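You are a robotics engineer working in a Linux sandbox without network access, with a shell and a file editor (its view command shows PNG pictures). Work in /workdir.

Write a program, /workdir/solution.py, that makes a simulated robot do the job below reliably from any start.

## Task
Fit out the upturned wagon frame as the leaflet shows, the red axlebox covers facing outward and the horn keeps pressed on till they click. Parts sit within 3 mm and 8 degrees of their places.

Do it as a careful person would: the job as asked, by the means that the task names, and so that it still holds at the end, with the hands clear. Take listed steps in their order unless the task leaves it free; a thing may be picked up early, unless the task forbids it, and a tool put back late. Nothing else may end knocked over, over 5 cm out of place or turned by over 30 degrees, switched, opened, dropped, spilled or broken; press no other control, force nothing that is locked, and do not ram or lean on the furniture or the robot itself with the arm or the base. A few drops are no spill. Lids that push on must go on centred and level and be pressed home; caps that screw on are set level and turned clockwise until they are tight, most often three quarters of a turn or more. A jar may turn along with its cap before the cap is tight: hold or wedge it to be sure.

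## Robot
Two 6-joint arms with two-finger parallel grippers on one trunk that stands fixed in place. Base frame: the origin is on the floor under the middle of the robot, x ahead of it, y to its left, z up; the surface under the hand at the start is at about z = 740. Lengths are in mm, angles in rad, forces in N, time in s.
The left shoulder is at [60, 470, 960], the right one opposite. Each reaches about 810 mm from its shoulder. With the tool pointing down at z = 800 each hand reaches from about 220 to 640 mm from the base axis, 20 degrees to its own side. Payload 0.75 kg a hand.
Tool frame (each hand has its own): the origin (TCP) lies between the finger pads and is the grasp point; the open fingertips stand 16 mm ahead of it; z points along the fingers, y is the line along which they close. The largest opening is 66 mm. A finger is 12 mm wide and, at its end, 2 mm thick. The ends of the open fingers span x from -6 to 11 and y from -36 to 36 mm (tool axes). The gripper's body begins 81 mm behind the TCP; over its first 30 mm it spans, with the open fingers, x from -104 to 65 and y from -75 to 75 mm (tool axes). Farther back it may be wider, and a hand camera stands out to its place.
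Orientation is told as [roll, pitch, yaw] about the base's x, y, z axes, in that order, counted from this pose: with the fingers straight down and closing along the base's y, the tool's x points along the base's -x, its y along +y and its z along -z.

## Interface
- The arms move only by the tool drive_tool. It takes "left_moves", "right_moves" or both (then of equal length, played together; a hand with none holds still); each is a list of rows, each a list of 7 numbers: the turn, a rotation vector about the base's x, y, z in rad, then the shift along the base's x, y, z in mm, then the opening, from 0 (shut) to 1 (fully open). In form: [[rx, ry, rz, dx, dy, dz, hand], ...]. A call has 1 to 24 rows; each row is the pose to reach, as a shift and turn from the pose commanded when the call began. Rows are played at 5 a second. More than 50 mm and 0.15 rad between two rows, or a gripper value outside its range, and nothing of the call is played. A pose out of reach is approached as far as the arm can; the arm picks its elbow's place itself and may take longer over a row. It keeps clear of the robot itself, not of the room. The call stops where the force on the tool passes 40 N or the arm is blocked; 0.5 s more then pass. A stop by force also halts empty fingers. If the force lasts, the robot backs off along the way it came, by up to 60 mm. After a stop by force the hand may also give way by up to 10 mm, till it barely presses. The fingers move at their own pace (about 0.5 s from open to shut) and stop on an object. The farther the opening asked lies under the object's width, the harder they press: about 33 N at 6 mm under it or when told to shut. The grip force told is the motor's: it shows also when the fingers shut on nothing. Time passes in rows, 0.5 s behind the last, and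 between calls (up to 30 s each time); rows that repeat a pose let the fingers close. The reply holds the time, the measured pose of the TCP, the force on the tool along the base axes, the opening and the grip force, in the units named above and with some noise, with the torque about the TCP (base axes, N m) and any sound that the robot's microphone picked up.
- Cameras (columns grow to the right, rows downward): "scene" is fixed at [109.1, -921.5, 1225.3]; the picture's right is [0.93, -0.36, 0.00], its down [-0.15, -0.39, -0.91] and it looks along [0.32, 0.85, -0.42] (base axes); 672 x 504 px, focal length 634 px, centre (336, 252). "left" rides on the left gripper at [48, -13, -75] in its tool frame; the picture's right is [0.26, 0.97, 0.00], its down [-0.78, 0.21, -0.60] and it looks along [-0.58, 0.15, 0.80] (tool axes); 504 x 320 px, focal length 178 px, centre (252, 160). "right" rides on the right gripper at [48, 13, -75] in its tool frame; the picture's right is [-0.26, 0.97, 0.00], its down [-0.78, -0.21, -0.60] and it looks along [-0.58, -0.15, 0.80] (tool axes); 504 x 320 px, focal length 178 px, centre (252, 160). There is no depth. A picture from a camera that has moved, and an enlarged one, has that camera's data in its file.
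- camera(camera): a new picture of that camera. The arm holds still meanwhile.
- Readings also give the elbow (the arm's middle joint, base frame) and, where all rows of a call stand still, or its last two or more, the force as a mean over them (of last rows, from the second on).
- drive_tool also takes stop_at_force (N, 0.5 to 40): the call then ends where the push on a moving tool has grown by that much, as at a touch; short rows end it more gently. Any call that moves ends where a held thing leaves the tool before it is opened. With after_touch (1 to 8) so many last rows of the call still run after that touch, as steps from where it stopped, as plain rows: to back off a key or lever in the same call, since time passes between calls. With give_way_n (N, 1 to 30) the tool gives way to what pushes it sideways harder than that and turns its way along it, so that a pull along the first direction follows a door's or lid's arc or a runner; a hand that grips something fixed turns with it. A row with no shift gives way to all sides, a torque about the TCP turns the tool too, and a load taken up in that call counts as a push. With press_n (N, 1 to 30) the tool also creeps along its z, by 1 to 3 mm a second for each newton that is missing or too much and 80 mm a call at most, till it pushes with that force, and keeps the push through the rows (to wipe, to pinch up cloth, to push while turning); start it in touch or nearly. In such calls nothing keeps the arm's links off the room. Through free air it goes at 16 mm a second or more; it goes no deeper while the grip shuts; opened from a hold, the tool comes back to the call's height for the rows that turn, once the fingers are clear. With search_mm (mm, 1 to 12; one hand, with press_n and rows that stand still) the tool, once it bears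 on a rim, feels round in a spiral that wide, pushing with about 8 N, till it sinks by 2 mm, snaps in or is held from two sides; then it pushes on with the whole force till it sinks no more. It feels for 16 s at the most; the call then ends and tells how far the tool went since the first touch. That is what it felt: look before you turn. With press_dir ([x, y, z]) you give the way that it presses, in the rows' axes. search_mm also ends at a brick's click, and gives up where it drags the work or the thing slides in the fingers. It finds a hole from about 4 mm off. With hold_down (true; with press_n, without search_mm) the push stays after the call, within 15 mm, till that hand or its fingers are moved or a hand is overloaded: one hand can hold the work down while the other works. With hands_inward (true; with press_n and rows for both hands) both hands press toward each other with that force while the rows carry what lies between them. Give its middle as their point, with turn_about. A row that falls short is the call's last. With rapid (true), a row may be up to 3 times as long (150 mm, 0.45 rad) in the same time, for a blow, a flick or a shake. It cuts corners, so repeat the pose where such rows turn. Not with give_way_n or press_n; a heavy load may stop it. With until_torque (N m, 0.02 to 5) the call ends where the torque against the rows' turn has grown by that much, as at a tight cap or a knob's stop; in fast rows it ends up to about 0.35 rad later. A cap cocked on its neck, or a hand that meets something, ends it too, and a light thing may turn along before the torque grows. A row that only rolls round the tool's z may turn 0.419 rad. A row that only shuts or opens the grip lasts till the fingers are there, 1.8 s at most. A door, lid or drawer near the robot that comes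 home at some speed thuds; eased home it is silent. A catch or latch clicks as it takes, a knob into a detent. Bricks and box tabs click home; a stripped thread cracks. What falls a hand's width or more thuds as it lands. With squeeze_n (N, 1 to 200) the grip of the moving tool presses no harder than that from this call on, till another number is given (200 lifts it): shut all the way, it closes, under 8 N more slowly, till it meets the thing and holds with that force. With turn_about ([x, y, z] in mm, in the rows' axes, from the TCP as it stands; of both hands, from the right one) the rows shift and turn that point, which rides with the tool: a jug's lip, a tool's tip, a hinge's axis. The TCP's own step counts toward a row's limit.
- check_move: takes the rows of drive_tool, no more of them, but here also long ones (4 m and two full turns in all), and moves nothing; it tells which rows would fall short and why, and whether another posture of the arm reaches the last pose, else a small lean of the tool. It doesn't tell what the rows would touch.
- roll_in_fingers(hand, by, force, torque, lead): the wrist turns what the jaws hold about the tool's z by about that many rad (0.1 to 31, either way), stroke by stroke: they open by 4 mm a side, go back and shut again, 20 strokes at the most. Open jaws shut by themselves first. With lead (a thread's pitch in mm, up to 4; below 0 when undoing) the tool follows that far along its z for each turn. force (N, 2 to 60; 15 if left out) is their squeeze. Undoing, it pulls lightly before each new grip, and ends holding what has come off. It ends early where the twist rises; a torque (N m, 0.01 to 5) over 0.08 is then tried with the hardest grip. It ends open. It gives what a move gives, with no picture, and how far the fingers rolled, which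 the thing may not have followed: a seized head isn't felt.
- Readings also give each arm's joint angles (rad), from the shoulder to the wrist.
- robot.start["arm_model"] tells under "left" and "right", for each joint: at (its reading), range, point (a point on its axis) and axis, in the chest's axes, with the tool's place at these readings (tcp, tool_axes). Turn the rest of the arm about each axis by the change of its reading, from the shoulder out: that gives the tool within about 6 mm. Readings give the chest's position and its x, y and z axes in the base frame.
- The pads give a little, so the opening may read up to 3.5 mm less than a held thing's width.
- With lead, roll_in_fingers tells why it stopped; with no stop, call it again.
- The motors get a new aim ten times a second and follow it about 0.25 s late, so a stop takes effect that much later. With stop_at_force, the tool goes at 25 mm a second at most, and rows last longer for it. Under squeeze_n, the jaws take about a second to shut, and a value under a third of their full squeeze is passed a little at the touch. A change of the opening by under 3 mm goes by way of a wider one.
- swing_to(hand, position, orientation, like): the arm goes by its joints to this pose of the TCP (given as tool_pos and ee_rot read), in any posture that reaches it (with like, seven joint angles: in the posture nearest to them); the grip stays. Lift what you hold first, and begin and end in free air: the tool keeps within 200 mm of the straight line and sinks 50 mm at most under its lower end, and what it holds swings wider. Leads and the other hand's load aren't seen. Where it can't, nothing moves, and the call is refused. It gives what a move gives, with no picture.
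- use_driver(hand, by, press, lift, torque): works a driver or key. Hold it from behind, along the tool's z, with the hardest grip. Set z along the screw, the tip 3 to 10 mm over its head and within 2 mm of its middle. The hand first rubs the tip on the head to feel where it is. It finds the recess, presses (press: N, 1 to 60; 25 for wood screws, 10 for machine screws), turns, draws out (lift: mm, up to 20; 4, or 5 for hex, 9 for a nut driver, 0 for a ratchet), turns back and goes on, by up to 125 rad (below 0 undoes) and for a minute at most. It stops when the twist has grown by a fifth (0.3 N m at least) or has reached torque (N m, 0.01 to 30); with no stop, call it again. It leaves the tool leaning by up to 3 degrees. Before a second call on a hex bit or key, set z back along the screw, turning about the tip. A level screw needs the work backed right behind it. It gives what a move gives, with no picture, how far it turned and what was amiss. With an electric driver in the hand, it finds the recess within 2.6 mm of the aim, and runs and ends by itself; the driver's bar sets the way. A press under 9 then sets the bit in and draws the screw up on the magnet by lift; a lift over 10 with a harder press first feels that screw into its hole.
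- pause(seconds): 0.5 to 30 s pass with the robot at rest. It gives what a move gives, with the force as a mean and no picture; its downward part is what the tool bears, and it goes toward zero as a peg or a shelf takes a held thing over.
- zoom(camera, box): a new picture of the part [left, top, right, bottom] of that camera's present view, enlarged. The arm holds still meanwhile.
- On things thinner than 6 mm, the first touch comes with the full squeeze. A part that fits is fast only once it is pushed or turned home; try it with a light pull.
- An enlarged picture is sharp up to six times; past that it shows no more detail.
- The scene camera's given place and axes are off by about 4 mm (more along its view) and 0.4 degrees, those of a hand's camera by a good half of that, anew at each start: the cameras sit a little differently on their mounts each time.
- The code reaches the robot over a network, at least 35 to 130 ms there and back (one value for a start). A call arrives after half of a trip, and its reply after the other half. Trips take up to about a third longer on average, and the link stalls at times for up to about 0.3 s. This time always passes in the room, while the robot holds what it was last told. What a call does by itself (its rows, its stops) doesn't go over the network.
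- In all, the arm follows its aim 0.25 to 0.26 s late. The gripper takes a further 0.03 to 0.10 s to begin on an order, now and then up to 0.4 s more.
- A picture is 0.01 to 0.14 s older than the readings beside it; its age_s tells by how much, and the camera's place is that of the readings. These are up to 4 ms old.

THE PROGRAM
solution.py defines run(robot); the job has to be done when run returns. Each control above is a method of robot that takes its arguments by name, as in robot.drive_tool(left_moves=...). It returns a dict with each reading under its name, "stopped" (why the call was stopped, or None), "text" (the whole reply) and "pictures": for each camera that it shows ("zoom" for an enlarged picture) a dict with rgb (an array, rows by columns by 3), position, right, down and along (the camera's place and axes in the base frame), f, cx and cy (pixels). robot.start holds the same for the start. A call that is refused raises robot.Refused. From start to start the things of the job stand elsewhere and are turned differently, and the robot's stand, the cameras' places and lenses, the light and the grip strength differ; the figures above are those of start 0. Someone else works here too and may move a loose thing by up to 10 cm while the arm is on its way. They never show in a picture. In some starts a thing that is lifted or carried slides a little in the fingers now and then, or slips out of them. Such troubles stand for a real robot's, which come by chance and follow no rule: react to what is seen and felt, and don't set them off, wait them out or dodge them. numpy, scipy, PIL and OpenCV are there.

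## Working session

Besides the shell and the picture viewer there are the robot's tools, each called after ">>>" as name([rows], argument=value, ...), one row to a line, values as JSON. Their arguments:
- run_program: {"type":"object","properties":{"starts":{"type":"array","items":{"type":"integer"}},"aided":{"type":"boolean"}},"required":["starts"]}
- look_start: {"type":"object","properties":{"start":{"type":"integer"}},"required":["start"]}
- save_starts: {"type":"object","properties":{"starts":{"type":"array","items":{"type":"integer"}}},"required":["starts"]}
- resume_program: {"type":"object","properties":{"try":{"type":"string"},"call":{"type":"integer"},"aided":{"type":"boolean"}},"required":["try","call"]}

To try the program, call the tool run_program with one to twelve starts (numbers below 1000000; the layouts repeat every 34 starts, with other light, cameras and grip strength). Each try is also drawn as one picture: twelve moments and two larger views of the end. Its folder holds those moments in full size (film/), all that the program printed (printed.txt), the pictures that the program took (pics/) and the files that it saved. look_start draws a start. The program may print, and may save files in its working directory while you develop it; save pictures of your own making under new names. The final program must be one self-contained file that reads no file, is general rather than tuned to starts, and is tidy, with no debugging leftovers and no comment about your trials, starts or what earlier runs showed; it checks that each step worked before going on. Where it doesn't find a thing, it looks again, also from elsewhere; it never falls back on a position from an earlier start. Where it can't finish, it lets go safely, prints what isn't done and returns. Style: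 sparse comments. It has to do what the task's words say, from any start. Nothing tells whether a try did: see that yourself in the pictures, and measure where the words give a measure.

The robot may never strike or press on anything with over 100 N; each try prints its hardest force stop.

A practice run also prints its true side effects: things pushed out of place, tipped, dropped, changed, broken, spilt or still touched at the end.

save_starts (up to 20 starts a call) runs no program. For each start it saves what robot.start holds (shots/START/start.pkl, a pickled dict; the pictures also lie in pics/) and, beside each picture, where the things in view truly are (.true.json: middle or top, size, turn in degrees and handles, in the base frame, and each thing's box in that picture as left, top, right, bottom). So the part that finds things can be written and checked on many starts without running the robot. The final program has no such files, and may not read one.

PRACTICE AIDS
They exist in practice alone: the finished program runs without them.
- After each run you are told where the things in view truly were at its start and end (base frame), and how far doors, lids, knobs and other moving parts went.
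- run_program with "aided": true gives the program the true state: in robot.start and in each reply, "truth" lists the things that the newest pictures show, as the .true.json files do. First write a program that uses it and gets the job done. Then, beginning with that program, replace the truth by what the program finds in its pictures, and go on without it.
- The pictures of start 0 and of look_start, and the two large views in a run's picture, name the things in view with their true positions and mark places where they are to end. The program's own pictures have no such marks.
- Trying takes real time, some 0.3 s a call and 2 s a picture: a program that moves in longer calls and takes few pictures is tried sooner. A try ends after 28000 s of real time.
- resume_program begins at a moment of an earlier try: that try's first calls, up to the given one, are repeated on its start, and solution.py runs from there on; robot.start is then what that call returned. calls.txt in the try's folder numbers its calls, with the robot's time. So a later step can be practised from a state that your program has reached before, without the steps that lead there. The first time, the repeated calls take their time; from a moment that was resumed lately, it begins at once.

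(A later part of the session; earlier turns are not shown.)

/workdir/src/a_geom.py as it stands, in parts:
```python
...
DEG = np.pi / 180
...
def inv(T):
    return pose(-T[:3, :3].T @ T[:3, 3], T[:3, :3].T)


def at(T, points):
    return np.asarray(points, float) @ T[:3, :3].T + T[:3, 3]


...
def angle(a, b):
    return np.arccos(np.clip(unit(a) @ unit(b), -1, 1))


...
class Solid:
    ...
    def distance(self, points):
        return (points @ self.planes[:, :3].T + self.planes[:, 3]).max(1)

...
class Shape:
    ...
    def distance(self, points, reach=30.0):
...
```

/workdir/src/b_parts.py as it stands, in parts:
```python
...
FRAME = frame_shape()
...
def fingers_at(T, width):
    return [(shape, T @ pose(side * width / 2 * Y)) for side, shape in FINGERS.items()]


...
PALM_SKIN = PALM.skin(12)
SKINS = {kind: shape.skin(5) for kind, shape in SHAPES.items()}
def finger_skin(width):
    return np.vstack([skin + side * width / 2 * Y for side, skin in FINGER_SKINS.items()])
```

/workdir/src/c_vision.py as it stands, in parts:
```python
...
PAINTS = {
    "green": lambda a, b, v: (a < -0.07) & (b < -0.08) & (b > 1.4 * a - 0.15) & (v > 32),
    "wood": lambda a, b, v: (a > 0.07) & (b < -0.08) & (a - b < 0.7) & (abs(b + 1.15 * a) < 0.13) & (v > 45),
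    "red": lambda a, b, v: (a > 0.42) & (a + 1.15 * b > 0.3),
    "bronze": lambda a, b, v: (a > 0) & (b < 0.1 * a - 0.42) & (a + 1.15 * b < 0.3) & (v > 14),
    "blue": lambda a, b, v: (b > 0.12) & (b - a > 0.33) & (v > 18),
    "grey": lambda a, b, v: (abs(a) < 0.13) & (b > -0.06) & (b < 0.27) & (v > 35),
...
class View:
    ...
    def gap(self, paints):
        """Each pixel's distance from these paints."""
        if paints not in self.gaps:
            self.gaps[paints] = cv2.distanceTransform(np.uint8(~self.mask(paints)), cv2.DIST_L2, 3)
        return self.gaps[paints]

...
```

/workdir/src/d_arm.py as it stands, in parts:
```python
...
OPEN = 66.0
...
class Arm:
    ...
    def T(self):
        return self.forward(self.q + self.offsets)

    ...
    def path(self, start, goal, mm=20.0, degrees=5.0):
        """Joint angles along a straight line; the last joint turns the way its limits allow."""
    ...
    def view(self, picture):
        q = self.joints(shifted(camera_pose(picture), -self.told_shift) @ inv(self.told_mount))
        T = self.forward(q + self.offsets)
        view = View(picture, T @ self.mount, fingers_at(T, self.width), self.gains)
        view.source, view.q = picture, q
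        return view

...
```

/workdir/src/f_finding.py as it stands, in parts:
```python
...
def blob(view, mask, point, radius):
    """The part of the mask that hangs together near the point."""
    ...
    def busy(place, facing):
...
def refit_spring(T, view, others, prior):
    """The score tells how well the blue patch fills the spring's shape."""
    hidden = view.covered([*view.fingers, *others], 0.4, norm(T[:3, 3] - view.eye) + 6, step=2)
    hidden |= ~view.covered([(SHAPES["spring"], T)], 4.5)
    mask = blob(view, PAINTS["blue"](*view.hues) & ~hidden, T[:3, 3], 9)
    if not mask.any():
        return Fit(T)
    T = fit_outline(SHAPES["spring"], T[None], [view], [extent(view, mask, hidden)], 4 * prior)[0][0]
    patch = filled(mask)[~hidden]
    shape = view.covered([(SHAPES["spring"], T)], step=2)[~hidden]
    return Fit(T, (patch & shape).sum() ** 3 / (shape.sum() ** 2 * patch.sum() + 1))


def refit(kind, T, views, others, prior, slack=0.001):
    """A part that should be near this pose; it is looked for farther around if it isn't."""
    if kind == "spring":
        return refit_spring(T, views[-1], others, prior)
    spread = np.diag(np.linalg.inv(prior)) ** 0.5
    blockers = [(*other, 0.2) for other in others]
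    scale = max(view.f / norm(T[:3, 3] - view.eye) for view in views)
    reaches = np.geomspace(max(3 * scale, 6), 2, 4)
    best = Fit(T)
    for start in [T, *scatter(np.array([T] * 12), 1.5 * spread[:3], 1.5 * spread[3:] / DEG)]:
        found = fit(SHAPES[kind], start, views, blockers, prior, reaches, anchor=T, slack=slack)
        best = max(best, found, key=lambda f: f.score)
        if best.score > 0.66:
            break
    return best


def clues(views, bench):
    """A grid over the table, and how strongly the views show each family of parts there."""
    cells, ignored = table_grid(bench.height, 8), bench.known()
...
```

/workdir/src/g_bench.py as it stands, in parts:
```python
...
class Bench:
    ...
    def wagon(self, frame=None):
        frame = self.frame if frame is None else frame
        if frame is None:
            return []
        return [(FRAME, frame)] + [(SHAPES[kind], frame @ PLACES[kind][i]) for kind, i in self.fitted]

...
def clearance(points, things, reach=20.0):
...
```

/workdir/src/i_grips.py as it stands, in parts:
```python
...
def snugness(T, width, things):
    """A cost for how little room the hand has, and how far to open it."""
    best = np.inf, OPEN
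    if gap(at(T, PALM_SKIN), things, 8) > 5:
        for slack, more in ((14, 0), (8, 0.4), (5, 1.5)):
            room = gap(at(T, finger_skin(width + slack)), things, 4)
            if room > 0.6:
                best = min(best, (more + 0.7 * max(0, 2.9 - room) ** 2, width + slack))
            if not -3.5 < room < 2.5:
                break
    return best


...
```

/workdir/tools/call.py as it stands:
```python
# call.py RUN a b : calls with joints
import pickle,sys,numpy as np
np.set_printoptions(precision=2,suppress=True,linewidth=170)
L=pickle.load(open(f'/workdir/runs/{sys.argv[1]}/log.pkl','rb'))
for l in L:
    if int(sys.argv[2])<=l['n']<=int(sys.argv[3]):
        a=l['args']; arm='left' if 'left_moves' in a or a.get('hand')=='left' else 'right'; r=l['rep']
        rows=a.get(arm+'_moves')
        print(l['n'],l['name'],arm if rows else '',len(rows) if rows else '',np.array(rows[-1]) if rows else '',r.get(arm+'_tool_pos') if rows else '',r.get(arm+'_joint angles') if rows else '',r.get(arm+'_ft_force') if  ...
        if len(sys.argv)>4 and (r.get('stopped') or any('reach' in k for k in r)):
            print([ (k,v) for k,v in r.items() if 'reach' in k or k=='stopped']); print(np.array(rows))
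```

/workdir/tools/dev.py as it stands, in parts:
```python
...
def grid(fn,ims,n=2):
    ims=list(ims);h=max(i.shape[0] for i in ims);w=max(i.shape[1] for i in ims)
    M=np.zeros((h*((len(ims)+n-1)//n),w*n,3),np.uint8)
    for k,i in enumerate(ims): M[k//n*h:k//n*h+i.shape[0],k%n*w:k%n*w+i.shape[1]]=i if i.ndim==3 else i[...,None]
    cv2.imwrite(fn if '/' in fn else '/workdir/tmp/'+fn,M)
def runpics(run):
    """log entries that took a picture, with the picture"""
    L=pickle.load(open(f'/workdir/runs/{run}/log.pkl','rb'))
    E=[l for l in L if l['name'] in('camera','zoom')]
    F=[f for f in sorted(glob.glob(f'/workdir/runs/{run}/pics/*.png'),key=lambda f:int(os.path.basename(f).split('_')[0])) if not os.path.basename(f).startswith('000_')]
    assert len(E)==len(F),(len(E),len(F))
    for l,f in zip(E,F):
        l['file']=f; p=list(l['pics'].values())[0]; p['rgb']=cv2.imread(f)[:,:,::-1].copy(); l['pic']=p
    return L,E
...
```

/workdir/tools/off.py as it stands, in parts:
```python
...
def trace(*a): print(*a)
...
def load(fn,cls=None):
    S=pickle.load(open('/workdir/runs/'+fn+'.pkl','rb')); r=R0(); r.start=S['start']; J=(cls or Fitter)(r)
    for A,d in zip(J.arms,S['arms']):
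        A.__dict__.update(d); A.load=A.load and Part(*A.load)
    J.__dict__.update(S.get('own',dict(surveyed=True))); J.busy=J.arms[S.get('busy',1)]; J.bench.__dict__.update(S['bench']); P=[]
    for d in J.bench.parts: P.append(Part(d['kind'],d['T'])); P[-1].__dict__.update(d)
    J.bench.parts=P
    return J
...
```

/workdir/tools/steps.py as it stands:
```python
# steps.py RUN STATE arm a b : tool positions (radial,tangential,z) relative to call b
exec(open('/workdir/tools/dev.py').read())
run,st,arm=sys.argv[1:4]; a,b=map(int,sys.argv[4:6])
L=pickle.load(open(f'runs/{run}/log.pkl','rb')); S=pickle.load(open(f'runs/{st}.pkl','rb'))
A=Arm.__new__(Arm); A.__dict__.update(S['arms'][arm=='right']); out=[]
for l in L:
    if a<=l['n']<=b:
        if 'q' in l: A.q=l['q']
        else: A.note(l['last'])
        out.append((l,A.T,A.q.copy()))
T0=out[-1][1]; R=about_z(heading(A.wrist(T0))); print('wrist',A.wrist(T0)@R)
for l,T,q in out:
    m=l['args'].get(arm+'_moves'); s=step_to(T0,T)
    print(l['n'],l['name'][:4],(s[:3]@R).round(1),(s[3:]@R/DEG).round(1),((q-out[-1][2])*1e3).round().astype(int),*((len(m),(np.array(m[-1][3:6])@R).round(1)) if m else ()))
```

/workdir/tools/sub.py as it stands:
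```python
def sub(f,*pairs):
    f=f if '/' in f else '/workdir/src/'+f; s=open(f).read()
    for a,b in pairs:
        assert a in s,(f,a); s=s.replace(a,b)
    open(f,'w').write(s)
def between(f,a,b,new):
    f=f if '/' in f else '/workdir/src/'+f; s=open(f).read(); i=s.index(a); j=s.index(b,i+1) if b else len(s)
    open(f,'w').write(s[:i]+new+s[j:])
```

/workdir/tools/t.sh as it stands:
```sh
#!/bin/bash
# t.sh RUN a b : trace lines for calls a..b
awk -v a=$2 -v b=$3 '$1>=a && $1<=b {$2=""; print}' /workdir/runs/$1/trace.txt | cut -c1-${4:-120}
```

```bash
cd /workdir && export OMP_NUM_THREADS=1 && cat > tools/pm2.py <<'E'
# pm2.py cols RUN:n,n RUN:n ...
exec(open('/workdir/tools/dev.py').read())
ims=[]
for a in sys.argv[2:]:
    run,ns=a.split(':'); L=pickle.load(open(f'/workdir/runs/{run}/log.pkl','rb')); E=[l['n'] for l in L if l['name'] in('camera','zoom')]
    F=[f for f in sorted(glob.glob(f'/workdir/runs/{run}/pics/*.png'),key=lambda f:int(os.path.basename(f).split('_')[0])) if not os.path.basename(f).startswith('000_')]
    for n in map(int,ns.split(',')):
        im=(255*(cv2.imread(F[E.index(n)])/255)**.8).astype(np.uint8); cv2.putText(im,run[9:]+':'+str(n),(4,14),0,.5,(255,255,255),1,cv2.LINE_AA); ims.append(im)
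grid('a.png',ims,int(sys.argv[1]))
E
ls runs/031_start0/pics | wc -l; python tools/pm2.py 3 031_start0:807,811,971 031_start10:934,942,982; python tools/steps.py 031_start0 031_start0/S817 right 811 817;  python tools/steps.py 031_start10 031_start10/S965 right 982 990; python tools/steps.py 031_start10 031_start10/S965 right 910 920
```

```text
1198
wrist [546.85  -0.    46.82]
811 zoom [-2.8  0.  29.1] [-0.4 -1.3 -0.7] [  3 -68  31 -13  13  21]
812 driv [-3.3  1.6 26.2] [-0.1  0.6 -1. ] [  5 -43 -12 -13  64  32] 5 [-2.8 -0.1 -4.2]
813 driv [-3.1  2.3 24.7] [ 0.   0.6 -0.9] [  6 -40 -13  -9  62  30] 1 [ 0.4 -0.3 -2.9]
814 driv [-1.9  1.2 17.3] [ 0.1  0.5 -0.8] [  3 -26 -13  -7  47  24] 3 [ 1.  -1.3 -8.2]
815 driv [-0.7 -0.   7.8] [ 0.1  0.6 -0.8] [  1  -8 -14  -4  31  18] 3 [ 0.4 -0.5 -9.8]
816 driv [-0.5 -0.   0.7] [ 0.1  0.3 -0.7] [ 0  0 -4 -2  9 14] 3 [-0.5 -0.  -9.3]
817 driv [0. 0. 0.] [0. 0. 0.] [0 0 0 0 0 0] 3 [-0.6 -0.  -9.2]
wrist [462.17   0.    48.43]
982 zoom [ 0.9  2.6 37.8] [ 0.2 -0.3  0.7] [  4 -66 -28   4  89 -10]
983 driv [ 3.3  3.7 35.9] [-0.2 -0.5  0.8] [  9 -58 -34  -4  84  -3] 5 [-3.2 -0.4 -4.5]
984 driv [ 2.2  1.6 30.2] [-0.2 -0.3  0.6] [  5 -51 -27  -4  71  -4] 2 [-0.7 -1.2 -5.5]
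985 driv [ 2.2  1.7 22.4] [-0.3 -0.3  0.7] [  6 -38 -20  -6  51  -3] 2 [-0.5 -0.2 -6.8]
986 driv [ 0.3  1.7 14.8] [-0.2 -0.2  0.7] [  5 -28  -7  -4  31  -6] 2 [-0.4 -0.2 -8. ]
987 driv [-0.1  1.3  4.7] [-0.2 -0.3  0.8] [  4 -12   4  -4   3  -8] 3 [ 0.9 -0.2 -9.3]
988 driv [-0.1  0.2  0.4] [-0.1 -0.1  0.8] [  1  -2   2  -2  -1 -12] 2 [ 0.6  0.  -6.4]
989 driv [ 0.1 -0.  -0.1] [-0.  -0.   0.5] [ 0  0  0  0  0 -9] 2 [ 0.6  0.  -7. ]
990 driv [0. 0. 0.] [0. 0. 0.] [0 0 0 0 0 0] 3 [  0.9   0.  -10.5]
wrist [472.79  -0.    32.05]
910 zoom [-1.8  0.8 50.7] [ 1.6 -2.3 -0.3] [ -10 -119   19   33   60  -23]
911 driv [ 2.3  1.3 50.6] [-0.3 -0.2 -0.3] [  5 -84 -42  -4 123   8] 5 [-0.5  2.1 -5. ]
912 driv [ 2.3  0.  45.3] [-0.2 -0.1 -0.4] [  1 -75 -38  -1 111   6] 2 [-0.2 -0.4 -4.1]
913 driv [ 1.9  0.1 40.9] [-0.2 -0.1 -0.4] [  1 -69 -32  -1 100   5] 2 [-0.8 -0.  -5.7]
914 driv [ 0.4  0.4 30.4] [-0.1 -0.1 -0.4] [  2 -55 -17  -1  71   7] 3 [ -0.5  -0.  -10.3]
915 driv [ 1.3  0.5 21.3] [-0.1 -0.1 -0.3] [  2 -37 -16  -1  51   6] 3 [ 0.7 -0.1 -8.9]
916 driv [ 0.9  0.6 13.7] [-0.   0.1 -0.2] [  1 -22 -13   0  37   4] 2 [ 0.  -0.2 -6.7]
917 driv [ 1.7  0.6 10.1] [-0.  -0.1 -0.1] [  2 -15 -12   0  26   3] 2 [ 0.3 -0.3 -4.1]
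918 driv [2.  0.3 7.1] [-0.1 -0.2 -0.1] [  1 -10 -10  -1  17   2] 2 [-0.4 -0.4 -4.6]
919 driv [0.9 0.4 2.1] [-0.  -0.2 -0. ] [ 1 -3 -3 -1  3  2] 2 [-0.8 -0.3 -4.6]
920 driv [0. 0. 0.] [0. 0. 0.] [0 0 0 0 0 0] 1 [-0.3 -0.6 -1.5]
```

View /workdir/tmp/a.png

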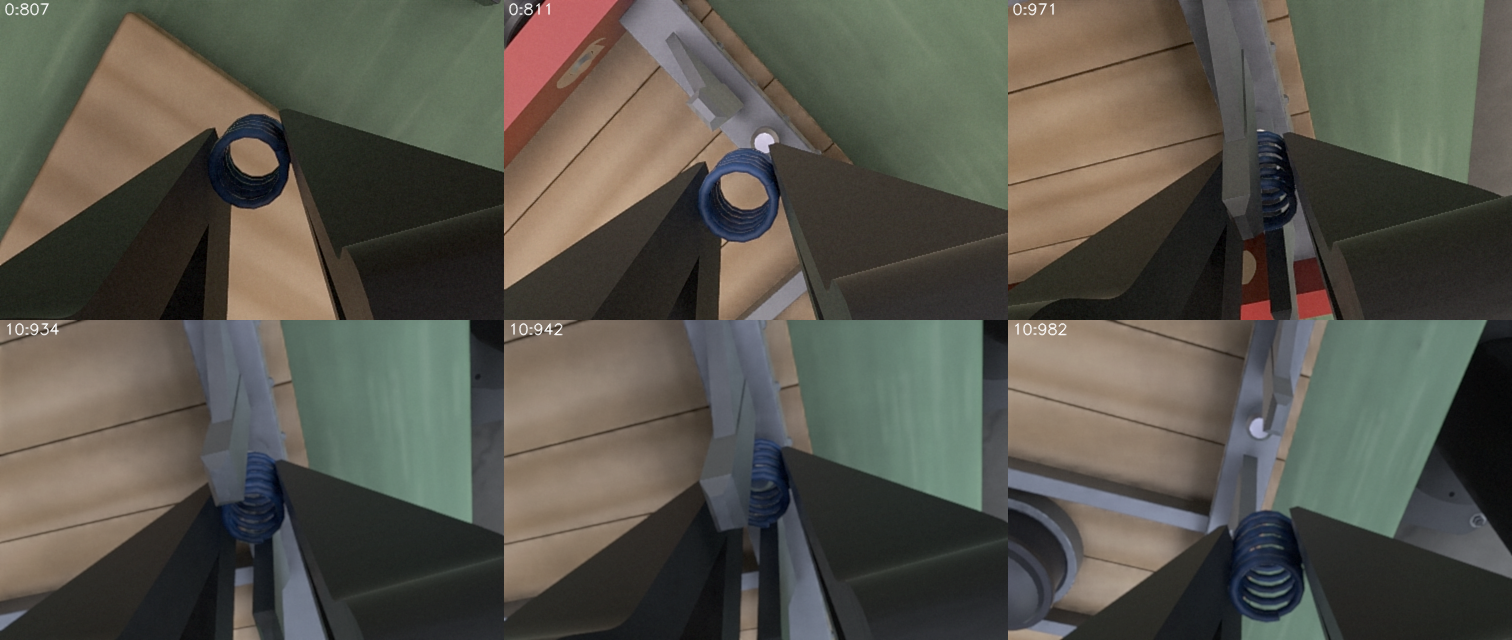

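```bash
cd /workdir && export OMP_NUM_THREADS=1 && cat >> tools/off.py <<'E'
def states(run): return sorted(int(os.path.basename(f)[1:-4]) for f in glob.glob(f'/workdir/runs/{run}/S*.pkl'))
def lines(run,key): return [(int(l.split()[0]),l.strip()) for l in open(f'/workdir/runs/{run}/trace.txt') if key in l]
_L={}
def getlog(run):
    if run not in _L:
        L=pickle.load(open(f'/workdir/runs/{run}/log.pkl','rb')); E=[l for l in L if l['name'] in('camera','zoom')]
        F=[f for f in sorted(glob.glob(f'/workdir/runs/{run}/pics/*.png'),key=lambda f:int(os.path.basename(f).split('_')[0])) if not os.path.basename(f).startswith('000_')]
        for e,f in zip(E,F[len(F)-len(E):]): e['file']=f
        _L[run]={l['n']:l for l in L}
    return _L[run]
def getview(run,n):
    e=getlog(run)[n]; p=dict(list(e['pics'].values())[0]); p['rgb']=cv2.imread(e['file'])[:,:,::-1].copy()
    v=View(p,e['cam'],fingers_at(e['tool'],e['width']),e['gains']); v.tool=e['tool']; v.source=p; v.q=e['q']; return v
E
cat > tmp/q6.py <<'E'
exec(open('/workdir/tools/off.py').read())
for s in(0,4,9,10):
    run=f'031_start{s}'
    for n,l in lines(run,'TROUBLE'):
        J=load(f'{run}/S{n}') if n in states(run) else None
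        if not J or not J.busy.load or J.busy.load.kind!='spring': continue
        A=J.busy; T=inv(J.bench.frame)@A.T; P=finger_skin(A.width); d=FRAME.distance(at(T,P)); i=d.argmin()
        p=at(T,A.load.middle); p[:2]=abs(p[:2])-[65,66]
        print(s,n,l.split('TROUBLE')[1][:22],'spring',p.round(1),'yaw %.0f tilt %.0f'%(np.arcsin(abs(T[0,1]))/DEG,angle(T[:3,2],-Z)/DEG),'room %.1f'%d[i],P[i].round(1))
E
python tmp/q6.py
```

```text
0 817  something holds the r spring [ 1.4  1.3 65.3] yaw 29 tilt 17 room 0.5 [ 8.5 -6.7 16. ]
0 868  something holds the r spring [ 1.6  0.9 65.8] yaw 29 tilt 17 room 0.4 [ 8.5 -6.9 16. ]
0 921  something holds the r spring [ 3.6  1.4 64.2] yaw 29 tilt 20 room 0.6 [-1.6  6.9 16. ]
0 971  the spring is not see spring [-0.1  0.6 42.2] yaw 0 tilt 11 room 4.4 [11.5 -6.8  0.4]
0 1020  something holds the r spring [ 4.9 -1.6 54.6] yaw 29 tilt 12 room 1.0 [12.4  9.5 -4.4]
0 1065  something holds the r spring [ 1.9 -0.1 61.6] yaw 29 tilt 11 room 0.7 [-3.9 -6.1  8.9]
0 1159  the spring is not see spring [ 0.  -0.5 31.6] yaw 2 tilt 3 room 1.6 [ 1.1 -5.3 14.6]
0 1312  something holds the r spring [ 2.2  0.4 61.4] yaw 28 tilt 17 room 0.2 [-3.9  6.1  8.9]
0 1374  the spring is not see spring [ 0.6  1.  31.6] yaw 15 tilt 27 room 1.0 [ 6.1  5.3 14.6]
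0 1441  the spring is not see spring [ 1.6  0.7 34.3] yaw 15 tilt 26 room 1.4 [12.3 -7.4 -3.9]
0 1480  the spring is not see spring [ 1.3 -0.6 93.3] yaw 0 tilt 9 room 21.7 [ 8.5  5.4 16. ]
0 1522  the spring is not see spring [ 0.6 -0.7 96.2] yaw 0 tilt 9 room 23.3 [ 8.5  5.4 16. ]
0 1592  the spring is not see spring [ 0.  -0.  31.4] yaw 14 tilt 12 room 1.7 [ 3.7  5.5 14.6]
0 1685  the spring is not see spring [ 0.1  0.1 30.3] yaw 15 tilt 16 room 1.6 [-8.8  7.5 -5.3]
0 1757  the spring is not see spring [-0.6 -0.4 32.2] yaw 1 tilt 26 room 1.6 [ 1.1  5.3 14.6]
4 704  something holds the r spring [ 2.5  2.3 62.5] yaw 29 tilt 27 room 0.1 [-1.6  6.7 16. ]
4 815  the spring is not see spring [ 0.3 -0.5 31.3] yaw 15 tilt 7 room 1.5 [ 1.1 -5.5 14.6]
4 884  the spring is not see spring [ 0.2 -0.2 30.4] yaw 0 tilt 7 room 1.3 [ 3.7 -5.4 14.6]
4 924  the spring is not see spring [ 3.3  0.9 95.8] yaw 30 tilt 9 room 22.2 [ 8.5 -6.7 16. ]
4 969  something holds the r spring [-2.2  1.4 62.7] yaw 29 tilt 8 room 0.1 [ 9.  -6.9 13.1]
4 1060  the spring is not see spring [ 0.3  0.1 42.4] yaw 0 tilt 24 room 4.2 [ 9.6  6.  10.3]
4 1261  the spring can't be l spring [-4.5 -0.2 43.9] yaw 24 tilt 5 room 0.4 [-1.6  5.2 16. ]
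4 1313  the spring is not see spring [ 0.   0.3 41.6] yaw 15 tilt 1 room 2.5 [-11.4   8.2 -11. ]
4 1362  right arm: stopped in spring [-1.4 -0.1 69.8] yaw 29 tilt 16 room 0.8 [ 8.5 -6.7 16. ]
4 1530  the spring is not see spring [ 3.2  2.2 95. ] yaw 0 tilt 54 room 20.9 [ 8.5 -5.4 16. ]
4 1584  something holds the r spring [-0.9 -0.9 62.1] yaw 29 tilt 0 room -0.1 [-4.7  7.3  7.5]
4 1645  the spring is not see spring [-0.4 -0.1 31.1] yaw 15 tilt 2 room 1.8 [ 3.7 -5.5 14.6]
4 1712  the spring is not see spring [ 0.2 -0.  30.7] yaw 0 tilt 2 room 1.7 [ 3.7 -5.5 14.6]
4 1796  the spring is not see spring [-0.1  0.  43.1] yaw 0 tilt 1 room 4.8 [-6.5 -6.7  1.8]
4 1995  the spring can't be l spring [-4.6 -0.4 44.2] yaw 27 tilt 3 room 0.3 [ 13.8   9.3 -11.7]
4 2081  the spring is not see spring [ 0.9 -0.6 31.1] yaw 1 tilt 6 room 1.4 [ 3.7  5.4 14.6]
9 837  something holds the r spring [ 0.1  0.5 65.5] yaw 29 tilt 25 room 0.3 [-1.6  6.8 16. ]
9 992  something holds the r spring [-2.8  2.3 64.2] yaw 29 tilt 9 room -0.1 [ 9.6 -7.3 10.2]
9 1095  the spring is not see spring [-0.1 -0.6 30.6] yaw 0 tilt 0 room 1.4 [ 3.7  5.6 14.6]
9 1161  the spring is not see spring [ 0.3  0.5 40.8] yaw 14 tilt 2 room 1.6 [11.5  6.9  0.4]
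9 1359  the spring can't be l spring [-3.2 -0.3 39.7] yaw 27 tilt 1 room 0.4 [ 14.5   8.5 -15.3]
10 760  something holds the r spring [-3.6  2.8 62.2] yaw 28 tilt 10 room -0.3 [ 9.6 -7.3 10.2]
10 829  something holds the r spring [-5.6  0.3 49.4] yaw 28 tilt 12 room -0.4 [-1.6  5.4 16. ]
10 942  the spring is not see spring [ 0.6  0.1 32.5] yaw 1 tilt 3 room 1.7 [ 3.7 -5.5 14.6]
10 990  right arm: stopped in spring [ 1.3 -0.2 58.2] yaw 29 tilt 0 room -0.2 [ 9.6  6.  10.3]
10 1069  the spring is not see spring [-0.   1.2 41.7] yaw 15 tilt 1 room 1.4 [-6.5 -6.8  1.8]
10 1140  the spring is not see spring [-0.6 -0.3 30.8] yaw 0 tilt 0 room 1.7 [ 3.7  5.5 14.6]
10 1219  the spring is not see spring [ 0.5 -0.2 31.5] yaw 0 tilt 1 room 1.9 [ 1.1 -5.5 14.6]
10 1273  the spring is not see spring [ 0.2  0.6 43.5] yaw 15 tilt 1 room 2.0 [-6.5 -6.8  1.8]
10 1327  something holds the r spring [ 1.1 -0.8 64.1] yaw 30 tilt 1 room -0.1 [-3.7  7.5 10.3]
10 1386  the spring is not see spring [-0.7 -0.2 30.9] yaw 0 tilt 2 room 1.8 [ 3.7  5.5 14.6]
10 1467  the spring is not see spring [ 0.9 -0.1 32.2] yaw 0 tilt 1 room 1.8 [ 1.1 -5.5 14.6]
```

```bash
cd /workdir && export OMP_NUM_THREADS=1 && cat > tmp/q7.py <<'E'
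exec(open('/workdir/tools/off.py').read())
ims=[]
for s,n in((0,807),(0,1480),(4,924),(4,1530),(4,815),(9,1161)):
    v=getview(f'031_start{s}',n); im=(255*(np.clip(v.rgb[:,:,::-1],0,255)/255)**.7).astype(np.uint8).copy()
    m=np.uint8(PAINTS['blue'](*v.hues)); im[cv2.morphologyEx(m,cv2.MORPH_GRADIENT,np.ones((2,2)))>0]=(0,255,255)
    a,b,g=v.hues; h=cv2.applyColorMap(np.uint8(np.clip((b-a)*255/0.8,0,255)),cv2.COLORMAP_JET)
    cv2.putText(im,f'{s}:{n}',(134,34),0,.5,(255,255,255),1); ims.append(np.hstack([im[20:,126:378],h[20:,126:378]]))
grid('a.png',ims,3)
E
python tmp/q7.py
```

```text
(no output)
```

View /workdir/tmp/a.png

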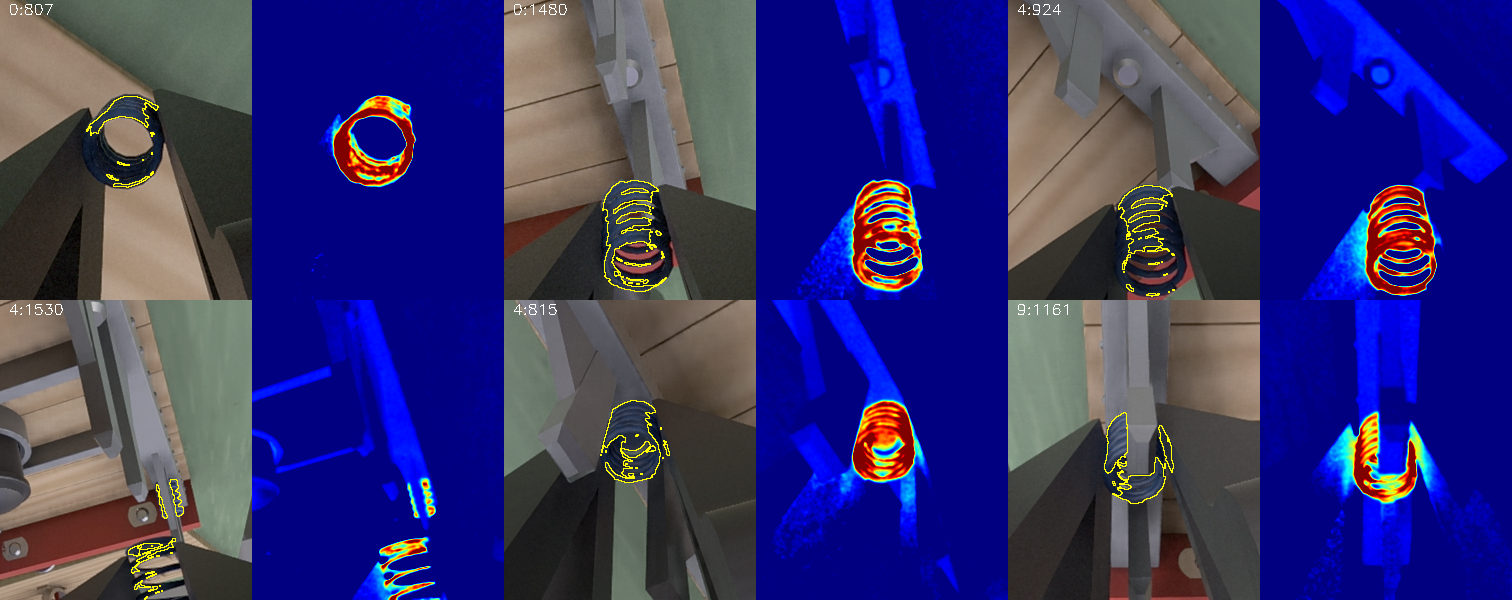

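```bash
cd /workdir && export OMP_NUM_THREADS=1 && cat > tmp/ed.py <<'E'
exec(open('/workdir/tools/sub.py').read())
sub('c_vision.py',('(b > 0.12) & (b - a > 0.33) & (v > 18)','(b > 0.12) & (b - a > 0.3 + 4 / (v + 4))'))
sub('f_finding.py',('mask = blob(view, PAINTS["blue"](*view.hues) & ~hidden, T[:3, 3], 9)','mask = ndimage.binary_opening(PAINTS["blue"](*view.hues) & ~hidden, np.ones((3, 3)))'))
sub('i_grips.py',('''    best = np.inf, OPEN
    if gap(at(T, PALM_SKIN), things, 8) > 5:
''','''    best, shut = (np.inf, OPEN), at(T, finger_skin(width - 1))
    if gap(at(T, PALM_SKIN), things, 8) > 5:
'''),
('''                break
    return best


def best_stand''','''                break
    room = min(clearance(shut + up * Z, things, 4) for up in (5, 17, 29)) if best[0] < np.inf else 0
    return (best[0] + max(0, 3.8 - room) ** 2 if room > 1.2 else np.inf), best[1]


def best_stand'''))
E
python tmp/ed.py; tools/t.sh 031_start0 2360 2470 | grep -v "frame\|glided" | cut -c1-90; tools/t.sh 031_start9 1700 1806 | cut -c1-90| grep -v "frame"
```

```text
2361  saved S2361
2366  inspect keep 0.81 [340.4 -359.7 756.0] 90.60
2366  saved S2366
2366  plan keep 3 5.68 right [340.4 -359.7 756.1] [45.6 45.0]
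2366  regrasp 4.75 [340.4 -359.7 756.1] [345.1 -368.8 768.6]
2369  before pick keep 0.74 [0.6 0.6 -0.7] -0.06
2377  at pick [0.4 -0.0 0.5] [0.4 0.2 0.0]
2378  width 43.40 44 32.60
2380  in hand 0.67 [-0.2 -0.0 -0.4] [-0.1 0.2 -0.1]
2384  in hand 0.69 [0.3 0.0 -0.4] [-0.2 0.6 -0.1]
2391  in hand 0.71 [0.0 0.1 -0.1] [0.5 -0.0 0.3]
2391  lined up [0.4 0.3 -8.2] [-0.3 0.4 -0.1]
2392  press [0.4 -0.7 7.6] 3.90 7.70
2393  press [0.5 -1.3 7.5] 8.75 8.60
2394  press [0.8 -1.7 7.4] 11.58 12.60
2395  press [1.2 -2.1 7.6] 14.89 12.70
2396  press [1.5 -2.5 7.5] 17.75 16.70
2397  press [1.7 -2.7 7.2] 20.23 18.00
2400  in hand 0.70 [0.0 0.1 -0.1] [0.8 -0.1 0.4]
2400  seated [-1.2 2.5 -7.6]
2403  in hand 0.67 [-0.1 -0.1 0.1] [0.2 0.1 0.0]
2415  in hand 0.68 [-0.0 -0.0 0.1] [-0.2 0.0 -0.0]
2415  lined up [0.8 -0.4 -9.7] [0.2 -0.4 0.2]
2416  press [-0.2 0.2 8.4] 2.93 4.50
2417  press [0.4 -0.2 8.3] 7.76 8.30
2418  press [0.7 -0.6 8.1] 10.39 10.00
2419  press [0.8 -1.2 8.1] 13.40 12.70
2420  press [1.0 -1.4 8.1] 16.40 12.80
2421  press [1.1 -1.7 8.0] 19.21 16.10
2424  in hand 0.69 [0.1 -0.0 -0.2] [-0.2 -0.2 -0.1]
2424  seated [-0.7 1.4 -7.8]
2427  in hand 0.69 [-0.0 0.0 0.1] [-0.3 0.3 -0.2]
2434  in hand 0.70 [0.0 0.0 -0.1] [0.1 -0.1 0.0]
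2434  lined up [1.4 -0.2 -8.0] [-0.4 -0.2 -0.4]
2441  in hand 0.68 [-0.1 -0.0 0.2] [-0.2 0.1 -0.1]
2441  lined up [-0.1 -0.1 -8.9] [0.0 -0.7 -0.3]
2442  press [1.1 -0.2 7.7] 3.01 5.70
2443  press [1.5 -0.8 7.8] 8.18 7.60
2444  press [1.8 -1.1 7.6] 10.83 11.90
2445  press [1.9 -1.3 7.5] 13.67 12.90
2446  press [2.3 -1.6 7.4] 16.50 13.90
2447  press [2.5 -2.3 7.2] 19.15 15.60
2450  in hand 0.70 [0.1 -0.0 -0.3] [0.0 -0.3 0.0]
2450  seated [-1.5 1.8 -7.8]
2453  in hand 0.69 [-0.0 0.0 0.1] [0.0 0.0 -0.1]
2460  in hand 0.70 [0.1 -0.1 -0.1] [-0.4 0.1 -0.1]
2460  lined up [-0.3 -0.5 -8.6] [-0.2 -0.4 -0.1]
2461  press [1.3 0.2 7.9] 3.72 6.70
2462  press [1.6 -0.1 7.8] 8.53 10.80
2463  press [1.5 -0.5 7.6] 11.21 11.50
2464  press [2.0 -0.9 7.5] 14.08 13.20
2465  press [2.3 -1.3 7.4] 16.87 15.80
2466  press [2.6 -2.0 7.6] 20.23 17.30
2469  in hand 0.71 [0.0 0.0 -0.0] [0.1 -0.1 0.0]
2469  seated [-1.4 1.3 -8.4]
2470  TROUBLE the keep doesn't go in
2470  saved S2470
1703  glided [-2.7 0.2 0.5] 482.60
1707  glided [-1.8 0.9 -0.8] 482.60
1710  at pick [-2.1 0.3 -1.6] [0.2 0.3 0.1]
1711  width 11.00 12 25.10
1713  in hand 0.85 [0.4 0.0 -0.2] [-0.1 -0.6 -0.1]
1716  in hand 0.87 [-0.0 -0.1 -0.0] [-0.3 -0.1 0.1]
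1721  glided [-4.1 -0.0 -0.7] 570.78
1726  glided [-1.9 -0.2 2.2] 570.78
1731  glided [-2.1 0.7 1.8] 570.78
1733  in hand 0.86 [-0.0 -0.0 -0.0] [-0.3 -0.1 0.1]
1733  lined up [-2.3 -0.8 -22.5] [-0.1 0.1 -0.4]
1738  glided [-4.7 -0.4 -4.1] 572.88
1743  glided [-3.5 -0.1 -2.0] 572.88
1748  glided [-4.6 -0.2 1.2] 572.88
1750  in hand 0.85 [0.0 0.0 0.0] [-0.3 -0.1 0.1]
1750  lined up [-3.4 -3.2 -21.9] [-0.9 0.0 0.0]
1755  glided [-2.8 0.1 -0.1] 575.05
1760  glided [-4.3 -0.0 -1.1] 575.05
1765  glided [-2.5 -0.7 1.5] 575.05
1767  in hand 0.87 [0.0 0.0 0.1] [-0.1 -0.1 0.1]
1767  lined up [-1.5 -2.3 -22.0] [-0.4 -0.0 -0.1]
1772  glided [-3.0 -0.6 2.2] 577.27
1777  glided [-2.4 -0.0 2.0] 577.27
1782  glided [-5.5 0.9 -0.2] 577.27
1784  in hand 0.87 [0.0 -0.0 -0.0] [-0.2 -0.1 0.1]
1784  lined up [-4.8 -2.9 -20.3] [-1.0 0.0 0.1]
1789  glided [-3.4 -0.2 0.3] 580.03
1794  glided [-4.2 -0.3 1.1] 580.03
1799  glided [-6.3 0.5 -3.9] 580.03
1801  in hand 0.87 [0.0 0.0 0.1] [0.0 -0.1 0.0]
1801  lined up [-5.5 -3.3 -16.9] [-1.0 0.0 -0.1]
1801  TROUBLE the wheelset can't be lined up
1801  saved S1801
1803  TROUBLE left arm: stopped in row 5 (left hand): the force on the tool passed its lim
1803  saved S1803
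1806  TROUBLE left arm: stopped in row 7 (left hand): the force on the tool passed its lim
1806  saved S1806
```

```bash
cd /workdir && export OMP_NUM_THREADS=1 && python tools/pm2.py 3 031_start0:2399,2400,2391 031_start9:1801,1800,1809; python tools/call.py 031_start9 1802 1808 | cut -c1-175; tools/t.sh 031_start9 1680 1700 | grep "plan\|tow"; for s in 0 4; do awk '/plan wheelset/{p=1} /plan keep/{p=0} p && /plan|glided|lined|seated|verify/ {$2=""; print}' runs/031_start$s/trace.txt | cut -c1-70| head -30; done; cat > tmp/q8.py <<'E'
exec(open('/workdir/tools/off.py').read())
J=load('031_start0/S2470'); A=J.busy; B=J.bench
print(inv(B.frame)@A.T)
for (sh,P),nm in zip(B.wagon(),['frame']+list(B.fitted)):
    for k,pts in(('palm',PALM_SKIN),('fing',finger_skin(A.width)),('load',at(A.load.T,SKINS['keep']))):
        d=sh.distance(at(inv(P)@A.T,pts)); i=d.argmin()
        if d[i]<6: print(nm,k,'%.1f'%d[i],pts[i],at(inv(B.frame)@A.T,pts[i]))
E
python tmp/q8.py
```

```text
1802 pause        
1803 drive_tool left 7 [-0.02 -0.01  0.   -0.74  2.56 82.89  0.  ] [423.6, -131.6, 817.4] [0.986, 1.059, 0.0, 0.789, 0.244, 0.635, 0.817] [-7.0, 9.9, 0.5] 11.2 
1804 pause        
1805 swing_to        
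1806 drive_tool left 7 [-0.02 -0.01  0.    0.3  -0.11 84.3   0.  ] [424.3, -123.3, 832.1] [0.979, 1.049, 0.0, 0.737, 0.204, 0.761, 0.859] [0.1, 1.3, 0.8] 11.0 
1807 pause        
1808 swing_to        
1690  plan wheelset 1 4.85 left [578.6 338.7 781.5] [16.3 44.4]
2070  plan wheelset 1 1.43 left [490.3 270.9 781.8] [7.3 36.8]
2079  glided [-0.1 -0.2 0.2] 502.39
2094  glided [-1.0 0.1 0.5] 528.15
2099  glided [-1.0 0.1 -0.1] 528.15
2104  glided [-1.7 -0.7 -1.8] 528.15
2106  lined up [1.6 -1.9 -16.4] [-0.3 -0.1 0.2]
2111  glided [-1.2 -0.6 -0.4] 528.94
2116  glided [-1.6 0.4 -1.1] 528.94
2121  glided [-1.7 -0.0 1.0] 528.94
2123  lined up [-1.4 -1.6 -20.8] [-0.7 -0.0 0.2]
2128  glided [-2.9 -0.1 -2.9] 530.49
2133  glided [-2.1 0.1 0.9] 530.49
2138  glided [-1.4 0.4 -0.3] 530.49
2140  lined up [-1.1 -0.8 -20.5] [-0.6 -0.1 0.2]
2166  seated [0.3 -1.6 -0.9]
2171  verify wheelset 1 0.76 [0.4 -1.4 -0.1] [-0.0 0.3 -0.0]
2171  plan wheelset 0 0.03 left [485.3 369.7 781.4] [0.2 6.0]
2178  glided [-0.6 0.0 -0.9] 435.42
2192  glided [-2.8 -0.3 1.3] 516.38
2197  glided [-1.4 0.2 -0.3] 516.38
2202  glided [-0.4 -0.5 0.0] 516.38
2204  lined up [-0.2 -0.8 -20.8] [-0.4 -0.1 0.5]
2219  seated [0.8 -0.1 -0.2]
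2224  verify wheelset 0 0.77 [1.1 -0.5 -0.2] [-0.0 0.1 -0.1]
2335  plan wheelset 1 2.39 left [517.0 368.6 781.5] [7.7 42.6]
2344  glided [0.1 -0.3 0.4] 441.59
2358  glided [-1.1 0.1 0.5] 543.06
2363  glided [-1.8 -0.2 -0.8] 543.06
2368  glided [-2.2 -0.1 -0.9] 543.06
2370  lined up [-2.4 -1.2 -20.2] [-0.8 -0.1 0.1]
2375  glided [-2.5 0.3 -0.6] 546.32
2380  glided [-1.2 -0.4 -0.8] 546.32
2385  glided [-1.3 -0.6 0.1] 546.32
2387  lined up [-1.1 -0.9 -21.0] [-0.4 -0.0 0.2]
2392  glided [-0.8 0.5 -0.5] 548.54
2394  lined up [-0.5 -0.5 -19.6] [-0.5 0.1 0.4]
2405  seated [-0.1 -1.3 -0.2]
2410  verify wheelset 1 0.68 [-0.3 -0.7 -0.8] [-0.1 1.5 -0.1]
2410  plan wheelset 0 0.23 left [532.9 273.2 781.3] [8.0 14.4]
2417  glided [0.3 -0.4 0.4] 489.53
2431  glided [-1.1 -0.2 -0.5] 514.29
2436  glided [-1.1 0.3 0.2] 514.29
2441  glided [-1.1 0.4 -0.2] 514.29
2443  lined up [-1.5 -0.2 -20.9] [-0.4 0.1 -0.0]
2448  glided [-2.2 -0.2 -2.1] 516.04
2453  glided [-2.0 0.0 -0.2] 516.04
2458  glided [-2.5 0.3 -1.0] 516.04
2460  lined up [-2.5 -1.2 -19.4] [-0.6 0.1 0.3]
2465  glided [-0.8 -0.4 -0.7] 518.54
2467  lined up [-0.6 -0.9 -20.3] [-0.2 0.0 0.1]
2478  seated [0.8 -0.1 -0.1]
2483  verify wheelset 0 0.73 [0.9 -0.6 -0.6] [-0.0 0.4 -0.0]
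[[  0.    -1.    -0.   -64.41]
 [ -0.72  -0.    -0.7  -53.95]
 [  0.7    0.01  -0.72  91.2 ]
 [  0.     0.     0.     1.  ]]Traceback (most recent call last):
  File "/workdir/tools/pm2.py", line 8, in <module>
    im=(255*(cv2.imread(F[E.index(n)])/255)**.8).astype(np.uint8); cv2.putText(im,run[9:]+':'+str(n),(4,14),0,.5,(255,255,255),1,cv2.LINE_AA); ims.append(im)
                          ~~~~~~~^^^
ValueError: 1809 is not in list
```

View /workdir/tmp/a.png

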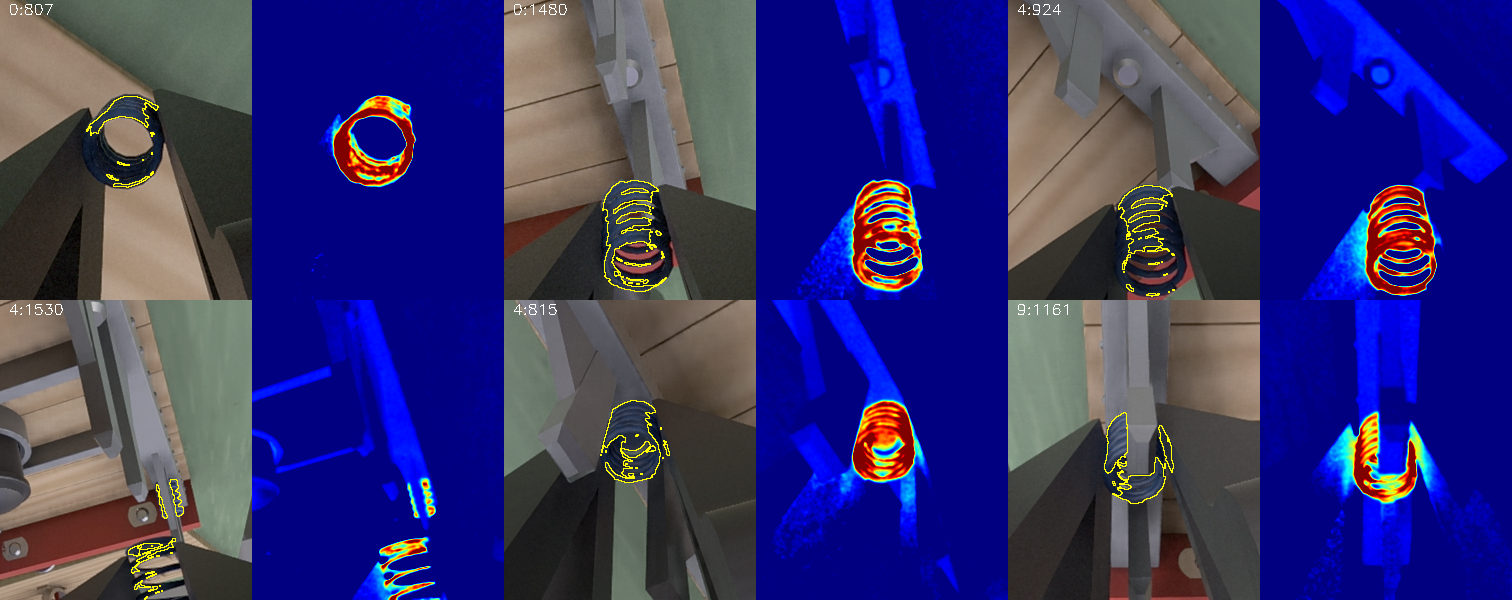

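```bash
cd /workdir && export OMP_NUM_THREADS=1 && python tools/pm2.py 3 031_start0:2399,2400,2391 031_start9:1732,1800,1801; python tools/steps.py 031_start9 031_start9/S1801 left 1716 1731; python tools/call.py 031_start9 1716 1731 | cut -d']' -f4
```

```text
wrist [570.7   -0.     2.27]
1716 zoom [-1.1 -3.8  5.9] [ 0.1  0.1 -0.3] [ -6 -13   5  11   9 -11]
1717 driv [-2.2 -0.3  2. ] [ 0.   0.7 -0.4] [ 1 -7  2  3 18 -1] 6 [ 1.3 -1.9 -2.2]
1718 driv [-2.1 -0.3  1.9] [ 0.   0.7 -0.4] [ 1 -7  2  4 18 -1] 1 [ 0.  0. -0.]
1719 driv [-2.1 -0.3  1.8] [ 0.   0.7 -0.4] [ 1 -7  2  4 18 -1] 1 [ 0.  0. -0.]
1720 driv [-2.1 -0.7  1.7] [-0.   0.6 -0.5] [ 1 -7  3 -4 16  8] 1 [ 0.  -0.1 -1.6]
1721 driv [-2.  -0.7 -2.5] [-0.   0.6 -0.4] [ 1  0  3 -6  8  9] 1 [-0.  -0.  -3.5]
1722 driv [-0.3  1.4  1.1] [-0.2  0.5 -0. ] [ 3  1 -9  2 17 -4] 6 [0.  0.1 5.2]
1723 driv [-0.5 -0.1  1. ] [-0.2  0.4 -0.1] [ 1  0 -7  0 15 -3] 1 [ 0.  -0.9 -0. ]
1724 driv [-0.3 -0.1  0.9] [-0.2  0.3 -0.1] [ 1  0 -5 -2 11  1] 1 [ 0.  -0.1 -0. ]
1725 driv [-0.5 -0.5  0.6] [-0.2  0.3 -0.1] [ 1  0 -3 -2  9  0] 1 [ 0.  -0.3 -0.7]
1726 driv [ 0.1 -0.8  0.4] [-0.1  0.2 -0.1] [-1  2 -6  2  8 -4] 1 [-0.  -0.1 -2.4]
1727 driv [-0.1  0.1  3.3] [ 0.   0.2 -0.1] [ 0 -5 -4  7 11 -7] 6 [0.  1.3 3.1]
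1728 driv [-0.3 -0.1  2.8] [-0.   0.3 -0.1] [ 0 -3 -7  8 15 -8] 1 [ 0.  0. -0.]
1729 driv [-0.4 -0.1  2.4] [-0.   0.3 -0.1] [ 0 -3 -5  7 14 -7] 1 [ 0.  -0.1 -0. ]
1730 driv [-0.2  0.   2.3] [ 0.1  0.2 -0.1] [ 0 -3 -4  8 11 -8] 1 [ 0.  -0.3 -2.2]
1731 driv [0. 0. 0.] [0. 0. 0.] [0 0 0 0 0 0] 2 [-0.  -0.5 -4.1]
1716 zoom        
 [-8.6, 11.6, 1.7
 [-8.6, 11.0, 2.0
 [-8.0, 10.3, 0.3
 [-5.5, 6.9, 1.3
 [-5.1, 7.6, 1.9
 [4.4, -5.9, -0.6
 [0.7, 0.0, -1.0
 [4.4, -5.3, -0.2
 [2.6, -2.7, -1.0
 [2.2, -4.4, -0.9
 [0.7, -0.4, 0.8
 [2.8, -4.6, -0.6
 [1.9, -2.9, 0.6
 [1.8, -2.1, 0.4
 [2.1, -2.1, 1.2
```

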